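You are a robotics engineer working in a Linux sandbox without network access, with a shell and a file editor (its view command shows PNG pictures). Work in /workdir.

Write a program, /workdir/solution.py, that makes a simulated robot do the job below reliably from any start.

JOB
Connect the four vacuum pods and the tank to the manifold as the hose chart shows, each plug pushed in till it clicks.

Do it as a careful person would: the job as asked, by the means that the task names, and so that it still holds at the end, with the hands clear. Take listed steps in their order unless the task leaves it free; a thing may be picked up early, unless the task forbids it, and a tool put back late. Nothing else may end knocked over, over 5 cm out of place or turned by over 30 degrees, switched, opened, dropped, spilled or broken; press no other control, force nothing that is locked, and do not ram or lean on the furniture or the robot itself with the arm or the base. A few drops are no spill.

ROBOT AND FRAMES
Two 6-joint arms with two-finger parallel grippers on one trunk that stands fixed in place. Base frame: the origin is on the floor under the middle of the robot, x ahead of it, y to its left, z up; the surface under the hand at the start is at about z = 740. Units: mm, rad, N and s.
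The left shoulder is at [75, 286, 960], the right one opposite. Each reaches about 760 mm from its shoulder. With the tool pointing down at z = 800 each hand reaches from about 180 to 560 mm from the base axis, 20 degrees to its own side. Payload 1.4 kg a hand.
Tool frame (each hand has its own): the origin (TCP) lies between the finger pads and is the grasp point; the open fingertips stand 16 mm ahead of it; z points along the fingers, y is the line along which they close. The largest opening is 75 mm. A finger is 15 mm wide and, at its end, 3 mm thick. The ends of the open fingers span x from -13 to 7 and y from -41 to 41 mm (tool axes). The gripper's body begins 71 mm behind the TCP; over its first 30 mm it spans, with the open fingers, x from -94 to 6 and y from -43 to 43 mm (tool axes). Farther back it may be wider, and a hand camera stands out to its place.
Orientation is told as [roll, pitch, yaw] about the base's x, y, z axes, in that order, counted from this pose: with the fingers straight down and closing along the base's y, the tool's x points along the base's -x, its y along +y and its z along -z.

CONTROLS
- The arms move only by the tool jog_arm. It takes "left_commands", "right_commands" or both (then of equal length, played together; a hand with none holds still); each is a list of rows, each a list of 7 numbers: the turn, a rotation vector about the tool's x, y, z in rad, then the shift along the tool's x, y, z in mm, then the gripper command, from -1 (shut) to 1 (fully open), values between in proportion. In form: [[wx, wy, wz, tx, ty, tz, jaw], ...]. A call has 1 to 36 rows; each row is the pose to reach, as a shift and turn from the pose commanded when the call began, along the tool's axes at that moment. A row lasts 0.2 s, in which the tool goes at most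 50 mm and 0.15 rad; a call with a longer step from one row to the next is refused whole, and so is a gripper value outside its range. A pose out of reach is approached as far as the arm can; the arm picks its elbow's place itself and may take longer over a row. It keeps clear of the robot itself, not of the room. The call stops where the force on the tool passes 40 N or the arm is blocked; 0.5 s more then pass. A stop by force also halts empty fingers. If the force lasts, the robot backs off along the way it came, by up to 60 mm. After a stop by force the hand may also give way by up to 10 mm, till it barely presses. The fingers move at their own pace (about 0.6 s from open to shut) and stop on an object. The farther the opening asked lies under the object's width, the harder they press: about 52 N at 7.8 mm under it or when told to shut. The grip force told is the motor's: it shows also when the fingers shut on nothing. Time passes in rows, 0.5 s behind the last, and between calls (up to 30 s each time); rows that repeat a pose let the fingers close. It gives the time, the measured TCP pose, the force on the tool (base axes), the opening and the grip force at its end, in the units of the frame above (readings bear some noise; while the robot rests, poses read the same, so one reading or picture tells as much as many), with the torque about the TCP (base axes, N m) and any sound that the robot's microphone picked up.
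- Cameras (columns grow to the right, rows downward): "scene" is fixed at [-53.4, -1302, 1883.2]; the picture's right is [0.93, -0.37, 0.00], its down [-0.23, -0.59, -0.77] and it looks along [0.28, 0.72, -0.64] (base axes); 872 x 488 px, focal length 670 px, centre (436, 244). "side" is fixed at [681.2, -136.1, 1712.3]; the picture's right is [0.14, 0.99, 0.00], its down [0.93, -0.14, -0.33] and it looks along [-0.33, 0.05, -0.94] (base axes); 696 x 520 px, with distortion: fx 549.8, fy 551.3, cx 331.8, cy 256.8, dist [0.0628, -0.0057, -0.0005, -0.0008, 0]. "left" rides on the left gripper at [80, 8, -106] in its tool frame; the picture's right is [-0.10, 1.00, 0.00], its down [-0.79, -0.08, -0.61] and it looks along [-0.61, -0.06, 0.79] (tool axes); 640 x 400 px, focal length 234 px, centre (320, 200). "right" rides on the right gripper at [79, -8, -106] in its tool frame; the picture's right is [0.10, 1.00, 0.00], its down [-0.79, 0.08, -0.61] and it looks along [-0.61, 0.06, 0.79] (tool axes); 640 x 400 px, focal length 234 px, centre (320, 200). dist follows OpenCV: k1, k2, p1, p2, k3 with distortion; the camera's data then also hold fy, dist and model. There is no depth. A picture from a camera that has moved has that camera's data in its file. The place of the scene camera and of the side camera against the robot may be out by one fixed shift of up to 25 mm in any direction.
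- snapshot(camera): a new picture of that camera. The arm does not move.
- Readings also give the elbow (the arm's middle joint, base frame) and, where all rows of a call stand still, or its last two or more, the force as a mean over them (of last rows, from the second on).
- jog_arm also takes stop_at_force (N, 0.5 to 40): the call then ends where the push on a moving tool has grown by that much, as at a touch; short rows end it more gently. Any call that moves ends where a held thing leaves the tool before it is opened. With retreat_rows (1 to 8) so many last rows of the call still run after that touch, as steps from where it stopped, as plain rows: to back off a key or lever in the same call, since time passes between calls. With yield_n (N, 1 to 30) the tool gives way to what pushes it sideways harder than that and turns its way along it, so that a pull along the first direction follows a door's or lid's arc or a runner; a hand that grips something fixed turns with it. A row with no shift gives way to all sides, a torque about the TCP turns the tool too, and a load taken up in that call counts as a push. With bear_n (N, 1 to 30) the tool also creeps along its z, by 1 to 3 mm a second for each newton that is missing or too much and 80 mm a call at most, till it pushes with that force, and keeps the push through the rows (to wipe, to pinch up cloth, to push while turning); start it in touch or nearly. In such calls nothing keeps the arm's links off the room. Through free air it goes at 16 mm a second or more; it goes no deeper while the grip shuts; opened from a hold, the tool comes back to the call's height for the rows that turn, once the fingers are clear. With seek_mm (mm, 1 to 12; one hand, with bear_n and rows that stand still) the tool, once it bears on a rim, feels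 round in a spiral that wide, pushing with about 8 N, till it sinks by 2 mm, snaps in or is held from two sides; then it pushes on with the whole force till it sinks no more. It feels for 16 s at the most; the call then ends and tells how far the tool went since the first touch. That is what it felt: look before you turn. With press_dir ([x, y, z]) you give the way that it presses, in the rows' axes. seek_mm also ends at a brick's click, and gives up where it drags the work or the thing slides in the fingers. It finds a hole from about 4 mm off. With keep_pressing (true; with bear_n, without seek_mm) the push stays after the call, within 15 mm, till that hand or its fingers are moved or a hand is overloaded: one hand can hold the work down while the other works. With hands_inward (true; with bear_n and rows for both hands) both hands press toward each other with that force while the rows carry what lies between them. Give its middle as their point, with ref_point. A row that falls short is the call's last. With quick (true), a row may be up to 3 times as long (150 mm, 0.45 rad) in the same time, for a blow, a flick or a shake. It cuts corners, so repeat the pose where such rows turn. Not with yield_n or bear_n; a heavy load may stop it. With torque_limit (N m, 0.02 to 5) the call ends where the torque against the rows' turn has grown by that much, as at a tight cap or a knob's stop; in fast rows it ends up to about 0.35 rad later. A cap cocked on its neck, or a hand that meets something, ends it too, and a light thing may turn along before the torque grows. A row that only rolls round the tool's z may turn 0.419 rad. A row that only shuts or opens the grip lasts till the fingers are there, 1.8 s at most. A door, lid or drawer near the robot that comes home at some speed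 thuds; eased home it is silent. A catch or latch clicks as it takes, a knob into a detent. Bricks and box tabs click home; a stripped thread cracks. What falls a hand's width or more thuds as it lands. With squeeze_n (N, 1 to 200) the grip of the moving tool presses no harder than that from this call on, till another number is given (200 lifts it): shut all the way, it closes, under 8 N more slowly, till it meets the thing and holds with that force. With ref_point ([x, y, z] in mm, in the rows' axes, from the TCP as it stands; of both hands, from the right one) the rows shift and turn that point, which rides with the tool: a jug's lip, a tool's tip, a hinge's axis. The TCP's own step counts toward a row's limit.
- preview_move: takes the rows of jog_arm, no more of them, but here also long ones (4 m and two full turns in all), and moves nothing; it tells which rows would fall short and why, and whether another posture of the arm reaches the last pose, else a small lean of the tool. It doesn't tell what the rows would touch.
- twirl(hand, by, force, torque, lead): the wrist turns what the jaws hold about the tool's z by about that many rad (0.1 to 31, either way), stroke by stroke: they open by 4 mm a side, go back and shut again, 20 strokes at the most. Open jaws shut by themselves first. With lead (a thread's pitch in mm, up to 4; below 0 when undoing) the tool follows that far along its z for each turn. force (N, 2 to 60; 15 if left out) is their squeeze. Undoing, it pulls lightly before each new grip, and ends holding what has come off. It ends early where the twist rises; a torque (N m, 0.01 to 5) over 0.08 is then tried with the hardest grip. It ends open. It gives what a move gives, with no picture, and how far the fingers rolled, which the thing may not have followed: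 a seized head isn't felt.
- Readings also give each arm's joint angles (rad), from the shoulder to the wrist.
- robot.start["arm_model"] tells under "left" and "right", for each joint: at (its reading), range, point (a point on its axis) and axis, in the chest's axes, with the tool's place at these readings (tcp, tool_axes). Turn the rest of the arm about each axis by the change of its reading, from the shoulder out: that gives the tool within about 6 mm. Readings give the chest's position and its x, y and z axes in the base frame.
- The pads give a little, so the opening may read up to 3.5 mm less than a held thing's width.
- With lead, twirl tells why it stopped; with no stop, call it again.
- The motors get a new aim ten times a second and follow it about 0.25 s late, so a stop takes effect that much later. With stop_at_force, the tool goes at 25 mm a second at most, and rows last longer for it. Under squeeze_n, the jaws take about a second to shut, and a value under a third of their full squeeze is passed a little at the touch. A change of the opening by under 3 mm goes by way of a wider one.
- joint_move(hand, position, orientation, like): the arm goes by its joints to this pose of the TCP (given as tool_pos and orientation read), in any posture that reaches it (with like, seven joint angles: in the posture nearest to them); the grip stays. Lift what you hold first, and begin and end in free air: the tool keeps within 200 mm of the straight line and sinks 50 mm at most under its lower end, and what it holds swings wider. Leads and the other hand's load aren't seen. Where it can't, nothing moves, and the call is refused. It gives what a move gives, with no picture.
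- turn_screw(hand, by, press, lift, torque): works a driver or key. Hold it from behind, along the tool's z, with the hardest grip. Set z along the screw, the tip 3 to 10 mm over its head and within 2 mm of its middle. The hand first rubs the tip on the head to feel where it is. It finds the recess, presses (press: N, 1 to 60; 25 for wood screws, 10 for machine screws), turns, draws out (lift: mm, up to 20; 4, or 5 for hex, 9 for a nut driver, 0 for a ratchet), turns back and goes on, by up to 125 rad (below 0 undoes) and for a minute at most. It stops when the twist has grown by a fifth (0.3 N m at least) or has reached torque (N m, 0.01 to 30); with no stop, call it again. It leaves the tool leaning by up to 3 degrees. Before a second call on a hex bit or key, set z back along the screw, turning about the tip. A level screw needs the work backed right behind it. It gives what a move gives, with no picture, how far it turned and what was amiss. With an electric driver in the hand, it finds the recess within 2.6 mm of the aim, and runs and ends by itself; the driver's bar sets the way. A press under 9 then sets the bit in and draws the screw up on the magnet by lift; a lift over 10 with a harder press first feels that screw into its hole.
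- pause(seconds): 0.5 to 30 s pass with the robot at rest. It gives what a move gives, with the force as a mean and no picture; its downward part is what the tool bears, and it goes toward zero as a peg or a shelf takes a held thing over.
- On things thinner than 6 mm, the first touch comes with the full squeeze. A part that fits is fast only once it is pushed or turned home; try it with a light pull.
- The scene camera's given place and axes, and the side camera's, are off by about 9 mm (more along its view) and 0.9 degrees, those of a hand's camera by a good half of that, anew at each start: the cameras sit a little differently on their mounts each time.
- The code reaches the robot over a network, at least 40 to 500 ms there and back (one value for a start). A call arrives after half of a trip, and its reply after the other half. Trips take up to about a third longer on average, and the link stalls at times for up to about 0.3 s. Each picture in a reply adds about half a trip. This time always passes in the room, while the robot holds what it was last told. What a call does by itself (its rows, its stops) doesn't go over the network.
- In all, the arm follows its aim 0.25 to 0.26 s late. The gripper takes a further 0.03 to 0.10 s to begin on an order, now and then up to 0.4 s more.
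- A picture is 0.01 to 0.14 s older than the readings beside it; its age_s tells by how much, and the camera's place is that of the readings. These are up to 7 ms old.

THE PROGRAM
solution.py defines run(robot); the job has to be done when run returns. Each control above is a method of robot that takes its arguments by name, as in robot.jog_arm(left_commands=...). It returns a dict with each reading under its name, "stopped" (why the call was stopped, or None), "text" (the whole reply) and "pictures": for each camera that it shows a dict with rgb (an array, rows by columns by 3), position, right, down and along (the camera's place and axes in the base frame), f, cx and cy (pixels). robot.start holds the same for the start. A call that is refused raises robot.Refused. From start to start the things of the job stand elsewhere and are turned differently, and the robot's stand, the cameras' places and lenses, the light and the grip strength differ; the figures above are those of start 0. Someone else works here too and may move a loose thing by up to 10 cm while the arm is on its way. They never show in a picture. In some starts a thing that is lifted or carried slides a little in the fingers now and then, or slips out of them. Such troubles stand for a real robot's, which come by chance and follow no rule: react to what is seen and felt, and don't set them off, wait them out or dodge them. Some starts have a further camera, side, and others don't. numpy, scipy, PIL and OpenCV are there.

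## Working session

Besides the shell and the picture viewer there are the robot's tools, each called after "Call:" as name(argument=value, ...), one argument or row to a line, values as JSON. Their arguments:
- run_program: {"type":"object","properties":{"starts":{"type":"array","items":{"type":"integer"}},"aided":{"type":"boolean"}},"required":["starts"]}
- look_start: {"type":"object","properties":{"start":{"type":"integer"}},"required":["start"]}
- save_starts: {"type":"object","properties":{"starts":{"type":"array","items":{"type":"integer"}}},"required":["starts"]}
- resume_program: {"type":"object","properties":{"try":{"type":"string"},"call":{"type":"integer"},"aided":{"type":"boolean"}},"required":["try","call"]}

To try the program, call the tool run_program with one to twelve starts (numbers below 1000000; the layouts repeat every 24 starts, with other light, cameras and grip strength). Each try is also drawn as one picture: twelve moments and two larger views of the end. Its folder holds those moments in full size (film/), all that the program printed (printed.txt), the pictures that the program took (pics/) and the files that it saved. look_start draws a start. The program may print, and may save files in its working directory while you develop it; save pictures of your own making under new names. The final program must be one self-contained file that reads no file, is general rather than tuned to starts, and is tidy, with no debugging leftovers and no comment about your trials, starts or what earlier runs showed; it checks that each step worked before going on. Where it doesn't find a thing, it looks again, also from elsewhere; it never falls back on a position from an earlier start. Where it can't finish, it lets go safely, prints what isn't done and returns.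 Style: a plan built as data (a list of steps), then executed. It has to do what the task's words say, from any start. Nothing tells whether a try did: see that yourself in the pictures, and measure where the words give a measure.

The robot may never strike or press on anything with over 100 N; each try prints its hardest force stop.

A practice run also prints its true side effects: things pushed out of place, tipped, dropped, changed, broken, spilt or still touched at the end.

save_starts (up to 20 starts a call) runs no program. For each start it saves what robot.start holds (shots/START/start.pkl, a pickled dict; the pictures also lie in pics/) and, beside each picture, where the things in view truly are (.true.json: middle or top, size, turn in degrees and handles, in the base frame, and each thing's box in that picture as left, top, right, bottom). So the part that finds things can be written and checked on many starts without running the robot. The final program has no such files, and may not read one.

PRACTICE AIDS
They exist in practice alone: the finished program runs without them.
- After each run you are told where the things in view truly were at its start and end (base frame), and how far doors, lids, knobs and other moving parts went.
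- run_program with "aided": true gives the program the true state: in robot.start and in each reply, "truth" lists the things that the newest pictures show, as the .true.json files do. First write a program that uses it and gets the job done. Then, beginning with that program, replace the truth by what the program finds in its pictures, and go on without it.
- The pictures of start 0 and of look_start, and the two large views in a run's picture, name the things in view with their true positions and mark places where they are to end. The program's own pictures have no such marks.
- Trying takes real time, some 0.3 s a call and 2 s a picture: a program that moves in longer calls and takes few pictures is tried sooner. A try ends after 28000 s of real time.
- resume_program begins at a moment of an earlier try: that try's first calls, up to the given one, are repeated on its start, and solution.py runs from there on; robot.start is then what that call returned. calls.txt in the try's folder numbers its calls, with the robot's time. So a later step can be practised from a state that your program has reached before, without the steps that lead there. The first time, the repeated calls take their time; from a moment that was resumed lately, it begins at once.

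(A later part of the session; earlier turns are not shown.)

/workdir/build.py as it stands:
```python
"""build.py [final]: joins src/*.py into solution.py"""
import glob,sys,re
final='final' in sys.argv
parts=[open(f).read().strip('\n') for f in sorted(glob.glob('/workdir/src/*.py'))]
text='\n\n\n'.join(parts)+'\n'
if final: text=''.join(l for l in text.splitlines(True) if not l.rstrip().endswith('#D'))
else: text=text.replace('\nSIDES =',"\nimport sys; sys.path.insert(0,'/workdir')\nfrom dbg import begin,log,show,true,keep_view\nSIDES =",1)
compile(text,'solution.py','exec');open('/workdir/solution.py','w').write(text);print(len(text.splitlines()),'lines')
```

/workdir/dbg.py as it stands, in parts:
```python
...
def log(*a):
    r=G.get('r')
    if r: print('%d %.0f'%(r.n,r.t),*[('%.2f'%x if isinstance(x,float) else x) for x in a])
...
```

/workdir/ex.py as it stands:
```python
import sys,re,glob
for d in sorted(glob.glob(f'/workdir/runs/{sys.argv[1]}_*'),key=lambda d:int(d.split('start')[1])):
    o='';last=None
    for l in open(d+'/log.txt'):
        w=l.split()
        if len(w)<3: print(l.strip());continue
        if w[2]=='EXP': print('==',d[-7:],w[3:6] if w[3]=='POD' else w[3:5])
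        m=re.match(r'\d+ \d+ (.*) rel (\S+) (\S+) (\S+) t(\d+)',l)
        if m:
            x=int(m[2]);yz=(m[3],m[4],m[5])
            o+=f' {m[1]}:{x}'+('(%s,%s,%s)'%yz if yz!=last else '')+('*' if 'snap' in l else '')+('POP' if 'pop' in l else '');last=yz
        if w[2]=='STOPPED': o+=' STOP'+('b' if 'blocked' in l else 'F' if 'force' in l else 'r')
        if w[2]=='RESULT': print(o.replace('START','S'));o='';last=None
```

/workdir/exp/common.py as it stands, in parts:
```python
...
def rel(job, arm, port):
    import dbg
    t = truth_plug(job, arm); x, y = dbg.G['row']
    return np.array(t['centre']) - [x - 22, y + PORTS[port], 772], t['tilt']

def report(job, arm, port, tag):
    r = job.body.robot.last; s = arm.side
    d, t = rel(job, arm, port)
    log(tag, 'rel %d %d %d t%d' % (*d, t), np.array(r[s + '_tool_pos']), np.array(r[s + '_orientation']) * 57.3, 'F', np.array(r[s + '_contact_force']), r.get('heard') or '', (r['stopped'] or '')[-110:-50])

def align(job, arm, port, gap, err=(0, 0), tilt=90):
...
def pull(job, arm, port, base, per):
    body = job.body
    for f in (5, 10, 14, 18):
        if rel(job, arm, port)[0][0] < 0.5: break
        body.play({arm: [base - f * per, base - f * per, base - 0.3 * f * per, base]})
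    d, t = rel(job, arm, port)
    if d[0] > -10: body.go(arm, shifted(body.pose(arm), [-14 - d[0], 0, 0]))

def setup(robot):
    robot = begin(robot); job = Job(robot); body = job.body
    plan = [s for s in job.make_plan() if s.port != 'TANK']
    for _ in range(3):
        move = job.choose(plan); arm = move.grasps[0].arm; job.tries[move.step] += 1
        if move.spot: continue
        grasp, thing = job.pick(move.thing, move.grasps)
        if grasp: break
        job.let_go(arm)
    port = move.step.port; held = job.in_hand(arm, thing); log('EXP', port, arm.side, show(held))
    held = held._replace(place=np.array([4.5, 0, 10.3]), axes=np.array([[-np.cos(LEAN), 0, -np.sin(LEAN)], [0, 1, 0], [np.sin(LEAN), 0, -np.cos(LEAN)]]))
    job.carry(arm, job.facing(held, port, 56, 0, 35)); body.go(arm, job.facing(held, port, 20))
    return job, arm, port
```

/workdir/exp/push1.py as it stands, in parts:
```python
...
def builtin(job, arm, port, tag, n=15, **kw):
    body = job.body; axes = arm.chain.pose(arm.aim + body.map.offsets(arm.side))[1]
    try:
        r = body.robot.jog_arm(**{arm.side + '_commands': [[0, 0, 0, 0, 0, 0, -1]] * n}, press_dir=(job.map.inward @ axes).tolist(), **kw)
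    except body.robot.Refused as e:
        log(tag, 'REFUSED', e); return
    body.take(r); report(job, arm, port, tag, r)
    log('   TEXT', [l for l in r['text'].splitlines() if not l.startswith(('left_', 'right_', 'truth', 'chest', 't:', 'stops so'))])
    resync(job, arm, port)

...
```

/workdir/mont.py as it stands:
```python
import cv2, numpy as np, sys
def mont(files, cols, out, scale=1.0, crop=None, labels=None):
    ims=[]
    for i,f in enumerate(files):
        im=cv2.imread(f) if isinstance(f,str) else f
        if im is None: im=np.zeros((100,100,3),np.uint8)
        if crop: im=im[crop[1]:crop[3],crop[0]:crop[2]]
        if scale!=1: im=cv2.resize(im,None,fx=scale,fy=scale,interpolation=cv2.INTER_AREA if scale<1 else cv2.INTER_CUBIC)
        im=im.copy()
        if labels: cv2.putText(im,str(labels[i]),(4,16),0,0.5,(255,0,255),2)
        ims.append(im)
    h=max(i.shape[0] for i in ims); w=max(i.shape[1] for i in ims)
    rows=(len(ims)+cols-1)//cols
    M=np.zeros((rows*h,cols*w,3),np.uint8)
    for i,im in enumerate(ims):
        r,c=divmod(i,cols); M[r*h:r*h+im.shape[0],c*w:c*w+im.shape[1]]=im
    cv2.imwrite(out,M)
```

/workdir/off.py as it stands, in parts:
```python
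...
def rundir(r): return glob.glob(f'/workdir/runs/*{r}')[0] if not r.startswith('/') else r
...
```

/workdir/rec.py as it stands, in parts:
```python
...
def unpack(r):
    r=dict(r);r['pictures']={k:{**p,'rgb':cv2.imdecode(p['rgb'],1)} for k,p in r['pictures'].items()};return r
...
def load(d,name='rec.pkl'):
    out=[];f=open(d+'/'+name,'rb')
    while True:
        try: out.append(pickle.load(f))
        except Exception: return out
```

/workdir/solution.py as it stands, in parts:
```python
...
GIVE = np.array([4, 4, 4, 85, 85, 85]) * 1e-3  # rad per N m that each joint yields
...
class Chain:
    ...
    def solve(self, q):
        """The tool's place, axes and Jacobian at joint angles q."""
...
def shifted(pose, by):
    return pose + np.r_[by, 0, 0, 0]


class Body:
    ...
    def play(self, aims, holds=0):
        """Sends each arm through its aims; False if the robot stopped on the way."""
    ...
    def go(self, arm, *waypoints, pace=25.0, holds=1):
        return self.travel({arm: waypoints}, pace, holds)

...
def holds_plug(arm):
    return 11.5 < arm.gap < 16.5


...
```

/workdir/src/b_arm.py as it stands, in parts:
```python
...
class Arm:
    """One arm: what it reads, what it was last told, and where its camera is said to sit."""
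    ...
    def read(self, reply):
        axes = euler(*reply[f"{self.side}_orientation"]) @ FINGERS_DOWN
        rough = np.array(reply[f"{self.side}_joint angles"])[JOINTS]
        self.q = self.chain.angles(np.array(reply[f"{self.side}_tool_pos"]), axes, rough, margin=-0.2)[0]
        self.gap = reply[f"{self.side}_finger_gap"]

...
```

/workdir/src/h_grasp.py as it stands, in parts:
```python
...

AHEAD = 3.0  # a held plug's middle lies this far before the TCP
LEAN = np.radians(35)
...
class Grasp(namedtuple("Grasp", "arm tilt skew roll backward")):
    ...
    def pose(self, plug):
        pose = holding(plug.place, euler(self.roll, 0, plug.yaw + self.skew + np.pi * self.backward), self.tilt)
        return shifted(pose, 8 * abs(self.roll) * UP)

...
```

```bash
cd /workdir
sed -i 's/^AHEAD = 3.0/AHEAD = 10.0/' src/h_grasp.py && sed -i 's/np.array(\[4.5, 0, 10.3\])/np.array([-1.2, 0, 14.3])/' exp/common.py && cat > exp/push3.py <<'E'

def run(robot):
    job, arm, port = setup(robot); body = job.body
    rng = np.random.default_rng(int(abs(job.map.state[37]) * 100))
    lever = np.array([30, 0, -10.4])
    for trial in range(9):
        align(job, arm, port, 5)
        d, t = rel(job, arm, port); body.go(arm, shifted(body.pose(arm), [3 - d[0], 0, 0]))
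        body.heard = ''; report(job, arm, port, 'START')
        J = arm.chain.solve(arm.q)[2]
        base = arm.aim + np.linalg.solve(J, np.r_[4 * job.map.inward, 0, 0, 0])
        force = lambda f: GIVE * (np.array(f, float) @ J[:3]) / 1000
        rock = lambda w: np.linalg.solve(J, np.r_[np.cross(np.radians(w), -lever), np.radians(w)])
        per = force(job.map.inward)
        for k in range(3):
            kind = (trial + k) % 3
            if kind == 0: rows = [6 * per, 12 * per, 16 * per, 18 * per, 20 * per, 20 * per, 20 * per]
            if kind == 1: rows = [6 * per, 12 * per] + [17 * per + rock([r, 0, 0]) for r in (4, 7, 0, -7, -7, 0, 7, 7, 0)]
            if kind == 2: rows = [6 * per, 12 * per] + [17 * per + rock([r, -1.5, 0]) + force([0, y, 0]) for r, y in ((3, 0), (5, 3), (0, 3), (-5, 0), (-5, -3), (0, -3), (5, 0), (0, 0))]
            ok = body.play({arm: [base + r for r in rows] + [base + 8 * per, base]}); report(job, arm, port, 'K%d' % kind)
            base = arm.aim
            if 'snap' in body.heard: break
        log('RESULT', body.heard, 'gap', arm.gap)
        pull(job, arm, port, base, per)
        if not holds_plug(arm): break
E
python build.py && cat exp/common.py exp/push3.py >> solution.py
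```

```text
1299 lines
```

Call:
run_program(
  starts=[0,2,3,5,8],
  aided=true,
)

```text
start 0: the program ran to its end; ended at 176 s after 103 calls; force stops 0; side effects: vh green plug b is still touched; picture: runs/021_start0/film.png
truly, at the start (base frame, mm): red hose middle [384.0, -190.0, 746.0]; red hose plug middle [330.0, 63.0, 748.0], turned -66.0 degrees; red hose plug middle [397.0, -451.0, 747.0], turned 107.0 degrees; yellow hose middle [265.0, -76.0, 744.0]; yellow hose plug middle [246.0, 185.0, 747.0], turned 17.0 degrees; yellow hose plug middle [285.0, -337.0, 747.0], turned 152.0 degrees; green hose middle [449.0, -162.0, 746.0]; green hose plug middle [486.0, 97.0, 747.0], turned 95.0 degrees; green hose plug middle [439.0, -422.0, 747.0], turned 82.0 degrees; blue hose middle [414.0, -31.0, 744.0]; blue hose plug middle [370.0, 227.0, 747.0], turned 100.0 degrees; blue hose plug middle [489.0, -280.0, 747.0], turned 139.0 degrees; black hose middle [387.0, 11.0, 746.0]; black hose plug middle [474.0, 256.0, 747.0], turned 45.0 degrees; black hose plug middle [330.0, -241.0, 747.0], turned 156.0 degrees; hose chart middle [765.0, -195.0, 873.0], turned -85.0 degrees
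truly, at the end (base frame, mm): red hose middle [384.0, -190.0, 745.0]; red hose plug middle [333.0, 64.0, 748.0], turned -68.0 degrees; red hose plug middle [397.0, -451.0, 747.0], turned 114.0 degrees; yellow hose middle [265.0, -76.0, 744.0]; yellow hose plug middle [246.0, 185.0, 747.0], turned 17.0 degrees; yellow hose plug middle [285.0, -337.0, 747.0], turned 152.0 degrees; green hose middle [397.0, -189.0, 752.0]; green hose plug middle [470.0, 47.0, 748.0], turned -117.0 degrees; green hose plug middle [485.0, -370.0, 768.0], turned 8.0 degrees; blue hose middle [414.0, -31.0, 744.0]; blue hose plug middle [370.0, 227.0, 747.0], turned 95.0 degrees; blue hose plug middle [489.0, -280.0, 747.0], turned 134.0 degrees; black hose middle [384.0, 11.0, 745.0]; black hose plug middle [474.0, 256.0, 747.0], turned 1.0 degrees; black hose plug middle [306.0, -238.0, 747.0], turned 141.0 degrees; fitting pack middle [780.0, -470.0, 760.0], turned -88.0 degrees

start 2: the program ran to its end; ended at 186 s after 97 calls; force stops 0; side effects: vh blue plug a is still touched; picture: runs/021_start2/film.png
truly, at the start (base frame, mm): red hose middle [382.0, 19.0, 744.0]; red hose plug middle [384.0, 281.0, 747.0], turned 92.0 degrees; red hose plug middle [380.0, -243.0, 747.0], turned 84.0 degrees; yellow hose middle [301.0, -34.0, 744.0]; yellow hose plug middle [268.0, 226.0, 747.0], turned -4.0 degrees; yellow hose plug middle [333.0, -293.0, 747.0], turned 116.0 degrees; green hose middle [454.0, 45.0, 746.0]; green hose plug middle [443.0, 306.0, 747.0], turned 108.0 degrees; green hose plug middle [452.0, -217.0, 747.0], turned 77.0 degrees; blue hose middle [434.0, 123.0, 744.0]; blue hose plug middle [412.0, 383.0, 747.0], turned 59.0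 degrees; blue hose plug middle [484.0, -133.0, 747.0], turned 68.0 degrees; black hose middle [329.0, 87.0, 744.0]; black hose plug middle [325.0, 349.0, 747.0], turned 103.0 degrees; black hose plug middle [345.0, -174.0, 747.0], turned 92.0 degrees
truly, at the end (base frame, mm): red hose middle [382.0, 19.0, 744.0]; red hose plug middle [384.0, 281.0, 747.0], turned 93.0 degrees; red hose plug middle [380.0, -243.0, 747.0], turned 89.0 degrees; yellow hose middle [301.0, -34.0, 744.0]; yellow hose plug middle [268.0, 226.0, 747.0], turned -4.0 degrees; yellow hose plug middle [333.0, -293.0, 747.0], turned 116.0 degrees; green hose middle [433.0, 48.0, 746.0]; green hose plug middle [405.0, 308.0, 747.0], turned 116.0 degrees; green hose plug middle [452.0, -213.0, 747.0], turned 93.0 degrees; blue hose middle [410.0, 115.0, 751.0]; blue hose plug middle [487.0, 289.0, 768.0], turned -132.0 degrees; blue hose plug middle [490.0, -119.0, 747.0], turned 180.0 degrees; black hose middle [329.0, 87.0, 744.0]; black hose plug middle [325.0, 349.0, 747.0], turned 103.0 degrees; black hose plug middle [345.0, -174.0, 747.0], turned 92.0 degrees; filter pack middle [780.0, 420.0, 760.0], turned -92.0 degrees

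start 3: the program ran to its end; ended at 199 s after 104 calls; force stops 0; side effects: vh red plug a is still touched; picture: runs/021_start3/film.png
truly, at the start (base frame, mm): red hose middle [305.0, -66.0, 744.0]; red hose plug middle [292.0, 196.0, 747.0], turned 98.0 degrees; red hose plug middle [318.0, -327.0, 747.0], turned 85.0 degrees; yellow hose middle [242.0, -136.0, 744.0]; yellow hose plug middle [184.0, 120.0, 747.0], turned 26.0 degrees; yellow hose plug middle [299.0, -391.0, 747.0], turned 160.0 degrees; green hose middle [378.0, -47.0, 744.0]; green hose plug middle [393.0, 214.0, 747.0], turned 90.0 degrees; green hose plug middle [368.0, -309.0, 747.0], turned 97.0 degrees; blue hose middle [361.0, 156.0, 745.0]; blue hose plug middle [338.0, 417.0, 747.0], turned 103.0 degrees; blue hose plug middle [396.0, -103.0, 748.0], turned -78.0 degrees; black hose middle [323.0, 152.0, 744.0]; black hose plug middle [302.0, 413.0, 747.0], turned 134.0 degrees; black hose plug middle [343.0, -109.0, 747.0], turned 65.0 degrees; hose chart middle [647.0, 43.0, 873.0], turned -85.0 degrees
truly, at the end (base frame, mm): red hose middle [261.0, -54.0, 749.0]; red hose plug middle [389.0, 113.0, 770.0], turned -119.0 degrees; red hose plug middle [294.0, -294.0, 747.0], turned -167.0 degrees; yellow hose middle [230.0, -139.0, 744.0]; yellow hose plug middle [184.0, 117.0, 747.0], turned 47.0 degrees; yellow hose plug middle [299.0, -391.0, 747.0], turned 98.0 degrees; green hose middle [378.0, -47.0, 744.0]; green hose plug middle [393.0, 214.0, 747.0], turned 101.0 degrees; green hose plug middle [368.0, -309.0, 747.0], turned 131.0 degrees; blue hose middle [360.0, 156.0, 745.0]; blue hose plug middle [339.0, 416.0, 747.0], turned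 127.0 degrees; blue hose plug middle [396.0, -103.0, 748.0], turned -78.0 degrees; black hose middle [323.0, 152.0, 744.0]; black hose plug middle [302.0, 413.0, 747.0], turned 134.0 degrees; black hose plug middle [343.0, -109.0, 747.0], turned 65.0 degrees; hose chart middle [647.0, 43.0, 873.0], turned -85.0 degrees

start 5: the program ran to its end; ended at 162 s after 100 calls; force stops 0; side effects: vh red plug b is still touched; picture: runs/021_start5/film.png
truly, at the start (base frame, mm): red hose middle [396.0, -44.0, 747.0]; red hose plug middle [379.0, 216.0, 749.0], turned -169.0 degrees; red hose plug middle [384.0, -305.0, 748.0], turned -8.0 degrees; yellow hose middle [440.0, -182.0, 745.0]; yellow hose plug middle [493.0, 75.0, 748.0], turned -103.0 degrees; yellow hose plug middle [383.0, -437.0, 747.0], turned 73.0 degrees; green hose middle [475.0, -49.0, 744.0]; green hose plug middle [478.0, 212.0, 747.0], turned 99.0 degrees; green hose plug middle [472.0, -311.0, 747.0], turned 64.0 degrees; blue hose middle [405.0, 99.0, 744.0]; blue hose plug middle [382.0, 359.0, 747.0], turned 76.0 degrees; blue hose plug middle [426.0, -162.0, 747.0], turned 98.0 degrees; black hose middle [383.0, 113.0, 746.0]; black hose plug middle [432.0, 370.0, 747.0], turned -60.0 degrees; black hose plug middle [340.0, -145.0, 747.0], turned 148.0 degrees
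truly, at the end (base frame, mm): red hose middle [346.0, -12.0, 751.0]; red hose plug middle [364.0, 229.0, 747.0], turned 161.0 degrees; red hose plug middle [486.0, -169.0, 766.0], turned 90.0 degrees; yellow hose middle [433.0, -179.0, 745.0]; yellow hose plug middle [493.0, 76.0, 748.0], turned -104.0 degrees; yellow hose plug middle [384.0, -435.0, 747.0], turned 76.0 degrees; green hose middle [477.0, -50.0, 744.0]; green hose plug middle [478.0, 211.0, 747.0], turned 94.0 degrees; green hose plug middle [473.0, -312.0, 747.0], turned 62.0 degrees; blue hose middle [403.0, 99.0, 744.0]; blue hose plug middle [382.0, 359.0, 747.0], turned 91.0 degrees; blue hose plug middle [404.0, -162.0, 747.0], turned 71.0 degrees; black hose middle [381.0, 113.0, 746.0]; black hose plug middle [432.0, 369.0, 747.0], turned -23.0 degrees; black hose plug middle [317.0, -141.0, 747.0], turned 86.0 degrees; hose chart middle [740.0, -19.0, 873.0], turned -85.0 degrees

start 8: the program ran to its end; ended at 210 s after 102 calls; force stops 0; side effects: vh blue plug a is still touched; picture: runs/021_start8/film.png
truly, at the start (base frame, mm): red hose middle [341.0, 7.0, 744.0]; red hose plug middle [323.0, 268.0, 747.0], turned 97.0 degrees; red hose plug middle [358.0, -255.0, 747.0], turned 88.0 degrees; yellow hose middle [235.0, -8.0, 744.0]; yellow hose plug middle [236.0, 254.0, 747.0], turned 13.0 degrees; yellow hose plug middle [233.0, -270.0, 747.0], turned 147.0 degrees; green hose middle [432.0, 37.0, 744.0]; green hose plug middle [429.0, 299.0, 747.0], turned 131.0 degrees; green hose plug middle [435.0, -225.0, 747.0], turned 61.0 degrees; blue hose middle [385.0, 107.0, 744.0]; blue hose plug middle [391.0, 368.0, 747.0], turned 50.0 degrees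; blue hose plug middle [379.0, -155.0, 747.0], turned 114.0 degrees; black hose middle [312.0, -57.0, 744.0]; black hose plug middle [309.0, 205.0, 747.0], turned 129.0 degrees; black hose plug middle [314.0, -319.0, 747.0], turned 62.0 degrees
truly, at the end (base frame, mm): red hose middle [339.0, 6.0, 744.0]; red hose plug middle [323.0, 268.0, 747.0], turned 95.0 degrees; red hose plug middle [359.0, -255.0, 747.0], turned 83.0 degrees; yellow hose middle [235.0, -8.0, 744.0]; yellow hose plug middle [236.0, 254.0, 747.0], turned 13.0 degrees; yellow hose plug middle [233.0, -270.0, 747.0], turned 147.0 degrees; green hose middle [431.0, 37.0, 744.0]; green hose plug middle [425.0, 299.0, 747.0], turned 104.0 degrees; green hose plug middle [435.0, -224.0, 747.0], turned 84.0 degrees; blue hose middle [349.0, 104.0, 752.0]; blue hose plug middle [441.0, 290.0, 772.0], turned 145.0 degrees; blue hose plug middle [384.0, -147.0, 747.0], turned 161.0 degrees; black hose middle [310.0, -57.0, 744.0]; black hose plug middle [298.0, 204.0, 747.0], turned 112.0 degrees; black hose plug middle [314.0, -319.0, 747.0], turned 86.0 degrees; filter pack middle [730.0, 420.0, 760.0], turned -92.0 degrees
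```

```bash
cd /workdir; python ex.py 021
```

```text
== _start0 ['POD', '4', 'right']
 S:0(0,0,89) K0:9(0,0,90)*
 S:0(-1,-2,89) K1:9(0,0,90)*
 S:1(0,0,89) K2:9(0,0,90)*
 S:0(0,0,90) K0:8(0,0,91)*
 S:0(-2,1,90) K1:9(0,0,89)*
 S:0(-2,1,90) K2:9(0,0,91)*
 S:-1(0,1,88) K0:9(0,0,89)*
 S:0(0,1,89) K1:9(0,0,90)*
 S:0(-1,2,90) K2:9(0,0,89)*
== _start2 ['POD', '2', 'left']
 S:1(0,0,91) STOPb K0:8(0,-1,92)*
 S:1(0,0,89) K1:9(0,0,90)*
 S:0(0,0,90) K2:9*
 S:0(0,2,90) K0:7(0,0,90) K1:9*
 S:0(-1,2,90) K1:9(0,0,90)*
 S:0(0,0,89) K2:8(0,0,90)*
 S:0(0,2,90) K0:8(0,0,90)*
 S:1(0,0,90) K1:9(0,0,91)*
 S:0(0,0,90) K2:8(0,0,91)*
== _start3 ['A', 'right']
 S:0(0,0,89) K0:9(0,0,90)*
 S:0(0,0,90) K1:9*
 S:-1(3,2,89) K2:9(0,0,90)*
 S:-1(2,4,90) K0:0(1,2,89) K1:9(0,0,90)*
 S:0(0,0,89) K1:9(0,0,90)*
 S:-1(3,3,89) K2:9(0,0,90)*
 S:0(0,0,90) K0:9*
 S:-1(4,4,90) K1:-1(3,2,89) K2:8(0,0,91)*
 S:-1(4,3,90) K2:-1(3,3,89) K0:-1(2,2,89) K1:9(0,0,90)*
== _start5 ['POD', '3', 'right']
 S:0(0,0,89) K0:9(0,0,90)*
 S:-1(0,0,89) K1:9(0,0,90)*
 S:0(0,1,89) K2:9(0,0,90)*
 S:0(0,0,90) K0:9*
 S:0(0,0,89) K1:9(0,0,90)*
 S:-1(2,2,90) K2:9(0,0,90)*
 S:0(2,1,90) K0:9(0,0,90)*
 S:0(0,0,90) K1:9(0,0,91)*
 S:0(0,0,89) K2:9(0,0,90)*
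== _start8 ['POD', '2', 'left']
 S:1(0,0,90) K0:9*
 S:-1(-1,-4,89) K1:-1(0,-5,87) K2:-1(0,-6,88) STOPb K0:-1(0,-6,87)
 S:1(0,0,90) K2:9*
 S:0(0,2,90) K0:6(0,0,89) K1:8(0,1,87)*
 S:1(0,0,90) K1:9*
 S:0(0,0,89) K2:6(0,0,90) K0:7*
 S:1(0,0,89) K0:9*
 S:1(0,0,90) K1:9*
 S:0(0,0,89) K2:9(0,0,90)*
```

```bash
cd /workdir
cat > pq.py <<'E'
"""pq.py run side a b: reading vs truth"""
import sys
from off import *
np.set_printoptions(precision=1,floatmode='fixed')
L=load(rundir(sys.argv[1].replace('/','_start')));sd=sys.argv[2];A=Arm(unpack(L[0][2]),sd);lq=None
for i in range(int(sys.argv[3]),int(sys.argv[4])+1):
    n,k,r=L[i]
    if n!='jog_arm': continue
    A.read(r);p,R=A.chain.pose(A.q);c=p+R@[-1.2,0,14.3]
    T=[t for t in r.get('truth',[]) if 'plug' in t['name']]
    t=min(T,key=lambda t:np.linalg.norm(np.array(t['centre'])-p))
    rows=np.array(k[sd+'_commands']);
    print(i,len(rows),'cmd',R@rows[-1,3:6],'read',c,'true',t['centre'],t['tilt'],'diff',t['centre']-c,'dq',(A.q-lq)*1000 if lq is not None else '',r.get('heard') or '');lq=A.q
E
python pq.py 021/3 right 22 75
```

```text
22 1 cmd [0.0 0.0 0.0] read [291.1 199.0 747.5] true [290.0, 196.0, 748.0] 90 diff [-1.1 -3.0  0.5] dq  
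23 20 cmd [-81.5 -38.5  54.2] read [342.3 112.1 799.9] true [339.0, 111.0, 799.0] 91 diff [-3.3 -1.1 -0.9] dq [  22.8 -153.0   39.3  331.8  843.7 1463.1] 
24 4 cmd [ 36.3   4.4 -32.5] read [378.9 112.1 769.6] true [375.0, 111.0, 769.0] 91 diff [-3.9 -1.1 -0.6] dq [-64.6 119.7 -89.4 -58.5 -11.4 -63.7] 
25 3 cmd [16.0  0.8  1.7] read [396.8 117.4 771.0] true [393.0, 117.0, 770.0] 90 diff [-3.8 -0.4 -1.0] dq [ -30.9   48.2 -101.5   38.8  -25.2  -26.2] 
26 2 cmd [ 0.0 -1.9  4.3] read [396.2 114.9 771.1] true [391.0, 115.0, 769.0] 90 diff [-5.2  0.1 -2.1] dq [ -3.1  -2.4   0.9   8.6  -6.1 -12.4] 
27 2 cmd [2.5 0.8 3.9] read [397.7 113.8 774.7] true [393.0, 114.0, 772.0] 90 diff [-4.7  0.2 -2.7] dq [-4.0 -8.0  0.4  4.8 -1.9 -3.0] 
28 2 cmd [ 7.3 -1.0 -3.4] read [402.6 114.6 773.6] true [398.0, 115.0, 772.0] 89 diff [-4.6  0.4 -1.6] dq [-11.9  19.6 -37.0  18.6 -16.8 -11.3] 
29 10 cmd [ 4.0 -0.1  0.0] read [410.4 115.8 774.1] true [407.0, 115.0, 772.0] 90 diff [-3.4 -0.8 -2.1] dq [ -8.2   8.6 -12.4 -15.3   6.9  -9.7] snap
30 4 cmd [0.0 0.0 0.0] read [410.5 115.5 773.6] true [407.0, 115.0, 772.0] 89 diff [-3.5 -0.5 -1.6] dq [-3.2  0.2 -0.5  0.8 -8.7 -1.7] 
31 5 cmd [0.0 0.0 0.0] read [409.9 115.4 773.8] true [406.0, 115.0, 772.0] 89 diff [-3.9 -0.4 -1.8] dq [-0.7  2.7 -8.3 11.6 -4.7  1.3] 
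32 6 cmd [0.0 0.0 0.0] read [402.1 112.8 770.5] true [397.0, 112.0, 769.0] 88 diff [-5.1 -0.8 -1.5] dq [ 6.2  0.8  3.8 23.0 -9.1 -0.3] pop
33 2 cmd [-13.9   0.5   0.4] read [392.2 112.0 770.0] true [389.0, 110.0, 768.0] 88 diff [-3.2 -2.0 -2.0] dq [ 18.1 -28.8  60.1 -29.8  12.1  14.6] 
34 2 cmd [3.8 5.0 1.9] read [396.6 117.6 775.9] true [394.0, 116.0, 774.0] 90 diff [-2.6 -1.6 -1.9] dq [  9.2   1.7 -15.7  -7.1  34.2  14.4] 
35 2 cmd [-0.8 -1.2  0.4] read [395.9 116.2 773.1] true [393.0, 114.0, 771.0] 90 diff [-2.9 -2.2 -2.1] dq [ -0.2  -0.9  13.4 -10.5   1.1   8.2] 
36 2 cmd [ 4.8 -2.8 -4.0] read [402.7 115.1 773.3] true [398.0, 115.0, 772.0] 90 diff [-4.7 -0.1 -1.3] dq [-15.2   8.6 -18.3   3.2 -11.9 -11.7] 
37 14 cmd [ 4.0 -0.0  0.0] read [409.1 117.1 773.5] true [407.0, 115.0, 772.0] 90 diff [-2.1 -2.1 -1.5] dq [ -7.1  15.2 -27.0  -1.0   0.2 -18.5] snap
38 4 cmd [0.0 0.0 0.0] read [408.9 117.1 773.2] true [407.0, 115.0, 772.0] 90 diff [-1.9 -2.1 -1.2] dq [  0.8   5.4 -10.4  11.1   1.8   1.9] 
39 5 cmd [0.0 0.0 0.0] read [409.4 116.7 773.2] true [406.0, 115.0, 772.0] 90 diff [-3.4 -1.7 -1.2] dq [-1.5  1.5 -3.6  3.5 -1.5 -2.3] 
40 6 cmd [0.0 0.0 0.0] read [407.7 116.0 773.5] true [404.0, 115.0, 772.0] 90 diff [-3.7 -1.0 -1.5] dq [ 1.6 -4.1  5.5  2.7 -0.9  0.8] 
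41 7 cmd [0.0 0.0 0.0] read [402.8 114.6 773.1] true [398.0, 115.0, 772.0] 89 diff [-4.8  0.4 -1.1] dq [ 4.2 -0.5 -3.6 22.7 -5.7  1.3] pop
42 2 cmd [-15.0   0.2  -0.4] read [391.7 113.7 768.9] true [389.0, 112.0, 766.0] 90 diff [-2.7 -1.7 -2.9] dq [ 21.3 -27.1  74.3 -45.5  17.8  28.1] 
43 2 cmd [1.5 1.1 5.5] read [394.5 116.5 773.8] true [389.0, 116.0, 772.0] 89 diff [-5.5 -0.5 -1.8] dq [ -8.2   1.9 -28.4  21.2 -20.1  -1.5] 
44 2 cmd [ 7.0 -0.1  0.7] read [396.9 116.5 774.4] true [392.0, 116.0, 772.0] 90 diff [-4.9 -0.5 -2.4] dq [-0.8 -0.0  1.4 -8.4  9.1 -2.2] 
45 2 cmd [ 5.2 -1.8 -4.0] read [403.1 117.1 775.3] true [397.0, 118.0, 774.0] 89 diff [-6.1  0.9 -1.3] dq [-11.6  13.4 -30.2  10.7 -10.3 -18.3] 
46 15 cmd [ 4.0 -0.1  0.0] read [410.9 115.8 774.1] true [407.0, 115.0, 772.0] 90 diff [-3.9 -0.8 -2.1] dq [-11.5   9.7  -9.3 -13.5   3.7 -15.6] snap
47 4 cmd [0.0 0.0 0.0] read [410.3 116.2 774.1] true [407.0, 115.0, 772.0] 90 diff [-3.3 -1.2 -2.1] dq [-0.9  1.8 -5.9  7.0 -7.0  0.5] 
48 5 cmd [0.0 0.0 0.0] read [409.4 116.2 773.9] true [406.0, 115.0, 772.0] 89 diff [-3.4 -1.2 -1.9] dq [ 1.1  4.5 -9.9 12.2 -1.4 -0.0] 
49 6 cmd [0.0 0.0 0.0] read [408.3 114.7 773.6] true [403.0, 115.0, 772.0] 89 diff [-5.3  0.3 -1.6] dq [ 0.6  1.6 -4.0 11.8  1.8  0.7] 
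50 7 cmd [0.0 0.0 0.0] read [402.5 112.8 768.6] true [397.0, 113.0, 766.0] 87 diff [-5.5  0.2 -2.6] dq [  0.6   7.2  -2.6  19.3 -19.6  -1.1] pop
51 2 cmd [-14.0  -0.4  -0.2] read [394.0 113.2 769.5] true [391.0, 111.0, 767.0] 88 diff [-3.0 -2.2 -2.5] dq [ 19.8 -31.1  62.8 -39.8  19.5   6.2] 
52 2 cmd [1.9 4.0 5.2] read [395.6 116.2 774.3] true [392.0, 114.0, 772.0] 90 diff [-3.6 -2.2 -2.3] dq [  7.3 -12.3  12.9 -18.9  24.2  25.4] 
53 2 cmd [ 5.8 -2.8 -4.0] read [402.5 116.1 776.6] true [397.0, 117.0, 776.0] 90 diff [-5.5  0.9 -0.6] dq [-12.5   7.5 -23.4   7.7  -5.5  -6.9] 
54 10 cmd [ 4.0 -0.1 -0.1] read [403.4 115.4 775.4] true [398.0, 116.0, 774.0] 89 diff [-5.4  0.6 -1.4] dq [ -4.3  17.2 -33.6  32.0  -7.9  -6.2] 
55 14 cmd [0.0 0.0 0.0] read [409.3 117.2 773.8] true [407.0, 115.0, 772.0] 90 diff [-2.3 -2.2 -1.8] dq [ -3.5   4.4   7.1 -35.6  11.1  -7.5] snap
56 4 cmd [0.0 0.0 0.0] read [410.0 116.4 773.8] true [407.0, 115.0, 772.0] 91 diff [-3.0 -1.4 -1.8] dq [-0.0 -1.5  4.3 -4.2  5.5  0.2] 
57 5 cmd [0.0 0.0 0.0] read [407.3 116.4 774.3] true [404.0, 115.0, 772.0] 90 diff [-3.3 -1.4 -2.3] dq [ -1.2   0.3  -9.2  19.8 -16.6  -0.9] 
58 6 cmd [0.0 0.0 0.0] read [402.5 113.5 772.6] true [397.0, 113.0, 770.0] 88 diff [-5.5 -0.5 -2.6] dq [ 1.7 -0.6  0.9 21.1 -8.7 -0.5] pop
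59 2 cmd [-13.9   0.4   0.5] read [390.8 113.9 771.1] true [387.0, 112.0, 769.0] 89 diff [-3.8 -1.9 -2.1] dq [ 21.9 -25.4  57.2 -26.7  12.8  24.3] 
60 2 cmd [6.4 2.0 0.7] read [397.1 117.1 775.2] true [392.0, 117.0, 774.0] 90 diff [-5.1 -0.1 -1.2] dq [ -3.6  -0.4  -9.2 -14.1   9.0  -3.3] 
61 2 cmd [ 1.1 -2.0  0.4] read [398.7 115.6 774.6] true [393.0, 116.0, 773.0] 90 diff [-5.7  0.4 -1.6] dq [-4.4 -1.5  5.7 -6.2 -1.4 -1.4] 
62 2 cmd [ 4.2 -1.8 -3.9] read [403.5 114.7 773.4] true [398.0, 115.0, 772.0] 89 diff [-5.5  0.3 -1.4] dq [-11.3  14.5 -25.4  13.1  -9.7  -8.3] 
63 14 cmd [ 4.0 -0.1  0.0] read [410.8 115.9 773.8] true [407.0, 115.0, 772.0] 90 diff [-3.8 -0.9 -1.8] dq [ -8.6   9.0 -13.6 -14.0   2.4 -17.5] snap
64 4 cmd [0.0 0.0 0.0] read [410.0 116.1 773.4] true [407.0, 115.0, 772.0] 90 diff [-3.0 -1.1 -1.4] dq [  0.7   7.6 -16.2  17.5  -2.5  -1.0] 
65 5 cmd [0.0 0.0 0.0] read [410.3 115.8 773.5] true [407.0, 115.0, 772.0] 90 diff [-3.3 -0.8 -1.5] dq [-0.6 -2.7  5.5 -5.2  0.8  1.7] 
66 6 cmd [0.0 0.0 0.0] read [402.3 114.1 771.1] true [397.0, 114.0, 769.0] 88 diff [-5.3 -0.1 -2.1] dq [  3.3   2.4  -7.1  34.7 -23.1  -2.2] pop
67 2 cmd [-13.9   0.4   0.4] read [392.2 113.8 768.3] true [389.0, 112.0, 766.0] 89 diff [-3.2 -1.8 -2.3] dq [ 22.7 -21.5  58.4 -32.9  24.9  25.6] 
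68 2 cmd [5.1 3.5 7.0] read [396.7 116.5 774.7] true [392.0, 116.0, 772.0] 90 diff [-4.7 -0.5 -2.7] dq [-4.0 -9.5 -3.4 -8.2  1.6  2.3] 
69 2 cmd [ 4.7 -3.2 -5.0] read [403.0 117.1 776.1] true [397.0, 118.0, 775.0] 89 diff [-6.0  0.9 -1.1] dq [-13.3   8.9 -24.3   7.0 -13.4  -8.5] 
70 15 cmd [ 4.0 -0.1  0.0] read [410.1 116.5 774.0] true [407.0, 115.0, 772.0] 90 diff [-3.1 -1.5 -2.0] dq [ -8.1  14.3 -14.0 -11.1   8.0 -18.3] snap
71 4 cmd [0.0 0.0 0.0] read [409.3 116.9 773.8] true [407.0, 115.0, 772.0] 90 diff [-2.3 -1.9 -1.8] dq [ 0.5  3.6 -7.8  8.9 -3.1  1.0] 
72 5 cmd [0.0 0.0 0.0] read [409.7 115.8 774.3] true [406.0, 115.0, 772.0] 90 diff [-3.7 -0.8 -2.3] dq [-2.7 -4.6  6.3 -2.9 -3.4 -2.0] 
73 6 cmd [0.0 0.0 0.0] read [403.2 114.5 774.4] true [398.0, 115.0, 773.0] 88 diff [-5.2  0.5 -1.4] dq [  1.7  -2.5  -6.6  32.5 -21.6   0.3] pop
74 2 cmd [-14.8  -0.0   0.5] read [391.9 112.5 772.3] true [389.0, 111.0, 770.0] 89 diff [-2.9 -1.5 -2.3] dq [ 22.7 -22.8  55.0 -19.6  24.0  21.1] 
75 2 cmd [ 3.9  4.0 -0.3] read [396.3 116.8 775.7] true [393.0, 115.0, 774.0] 90 diff [-3.3 -1.8 -1.7] dq [  0.2   2.5 -12.2 -10.0   8.9   2.6] 
```

```bash
cd /workdir && cat > t12.py <<'E'
from off import *
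from scipy.optimize import least_squares
import pickle,os
sets=[]
for d in sorted(glob.glob('runs/02[01]_*')):
    L=load(d);lg=[l.split() for l in open(d+'/log.txt') if ' EXP ' in l][0];n0=int(lg[0]);sd='left' if 'left' in lg else 'right'
    A=Arm(unpack(L[0][2]),sd);S=[];held=np.array([-1.2,0,14.3]) if '021' in d else np.array([4.5,0,10.3]);grp=0
    for i in range(n0+1,len(L)):
        n,k,r=L[i]
        if n!='jog_arm': continue
        A.read(r);p,R,J=A.chain.solve(A.q);c=p+R@held;J=J[:3]+np.cross(J[3:].T,R@held).T
        t=min([t for t in r['truth'] if 'plug' in t['name']],key=lambda t:np.linalg.norm(np.array(t['centre'])-p))
        x=t['centre'][0];face=min((420,470,520),key=lambda f:abs(f-22-x))
        S.append((A.q,c,J,np.array(t['centre']),x-face+22<-1.5 and x-face+22>-26 and len(k[sd+'_commands'])<=4 and not r.get('heard')))
    sets.append((d,sd,S))
def res(b,S,slope=True):
    lag=np.zeros(6);lq=S[0][0];out=[];X=[]
    for k,(q,c,J,t,ok) in enumerate(S):
        lag=np.clip(lag+q-lq,-b,b) if False else np.clip(lag+q-lq,-np.abs(b),np.abs(b));lq=q
        if ok: out.append(t-(c-J@(lag*np.sign(b))));X.append([1,k/len(S)])
    out=np.array(out);X=np.array(X);return out-X@np.linalg.lstsq(X,out,rcond=None)[0]
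f=lambda b:np.concatenate([res(b*1e-3,S).ravel() for _,_,S in sets])
print('none',f(np.zeros(6)).reshape(-1,3).std(0),len(f(np.zeros(6)))//3)
r=least_squares(f,np.ones(6)*1.5,loss='soft_l1',f_scale=.6,diff_step=.05);print(r.x,f(r.x).reshape(-1,3).std(0))
for d,sd,S in sets:
    g=lambda b:np.r_[res(b*1e-3,S).ravel(),(b-r.x)*.25]
    s=least_squares(g,r.x,loss='soft_l1',f_scale=.6,diff_step=.05);print(d[5:],sd,'swing %.2f'%S[5][0][0],len(res(r.x,S)),s.x,res(0*r.x,S).std(0),res(r.x*1e-3,S).std(0),res(s.x*1e-3,S).std(0))
E
python t12.py
```

```text
none [0.54 0.89 0.66] 279
[ 2.68  1.30  0.26  0.46  1.50 -0.15] [0.34 0.42 0.44]
020_start0 right swing -0.18 26 [2.28 1.54 0.31 0.01 1.02 0.65] [0.30 0.88 0.69] [0.31 0.48 0.38] [0.29 0.45 0.37]
020_start2 left swing 0.03 23 [ 2.74  1.39  0.08  0.27  0.86 -0.19] [0.35 0.98 0.82] [0.34 0.59 0.60] [0.35 0.57 0.58]
020_start3 right swing 0.96 20 [2.71 1.35 0.07 0.47 1.83 0.54] [0.65 0.92 0.69] [0.29 0.35 0.27] [0.28 0.33 0.28]
020_start4 right swing 0.79 24 [ 2.86  1.39 -0.10 -0.10  1.53 -0.58] [0.51 0.90 0.72] [0.27 0.43 0.32] [0.24 0.42 0.32]
020_start5 right swing 0.34 29 [2.70 1.07 0.29 1.23 2.01 0.40] [0.44 1.02 0.60] [0.31 0.28 0.36] [0.29 0.25 0.35]
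020_start7 right swing 0.92 28 [ 2.85  2.07  0.54  0.43  1.50 -0.44] [0.78 0.95 0.91] [0.29 0.34 0.46] [0.30 0.32 0.40]
021_start0 right swing -0.18 27 [ 2.36  1.12  0.24 -0.27  1.68 -0.45] [0.42 0.81 0.65] [0.43 0.55 0.58] [0.40 0.53 0.58]
021_start2 left swing 0.02 22 [2.90 1.14 0.39 0.36 2.06 0.45] [0.40 0.83 0.58] [0.35 0.39 0.45] [0.35 0.37 0.45]
021_start3 right swing 0.98 29 [ 2.77  1.36  0.45  0.59  1.74 -0.63] [0.86 0.73 0.62] [0.40 0.39 0.54] [0.40 0.38 0.54]
021_start5 right swing 0.35 27 [2.46 1.11 0.36 0.84 0.94 0.15] [0.45 0.99 0.50] [0.31 0.35 0.35] [0.31 0.35 0.33]
021_start8 left swing 0.03 24 [ 2.56  0.63  0.21  0.12  1.08 -0.42] [0.44 0.78 0.34] [0.43 0.33 0.39] [0.43 0.32 0.29]
```

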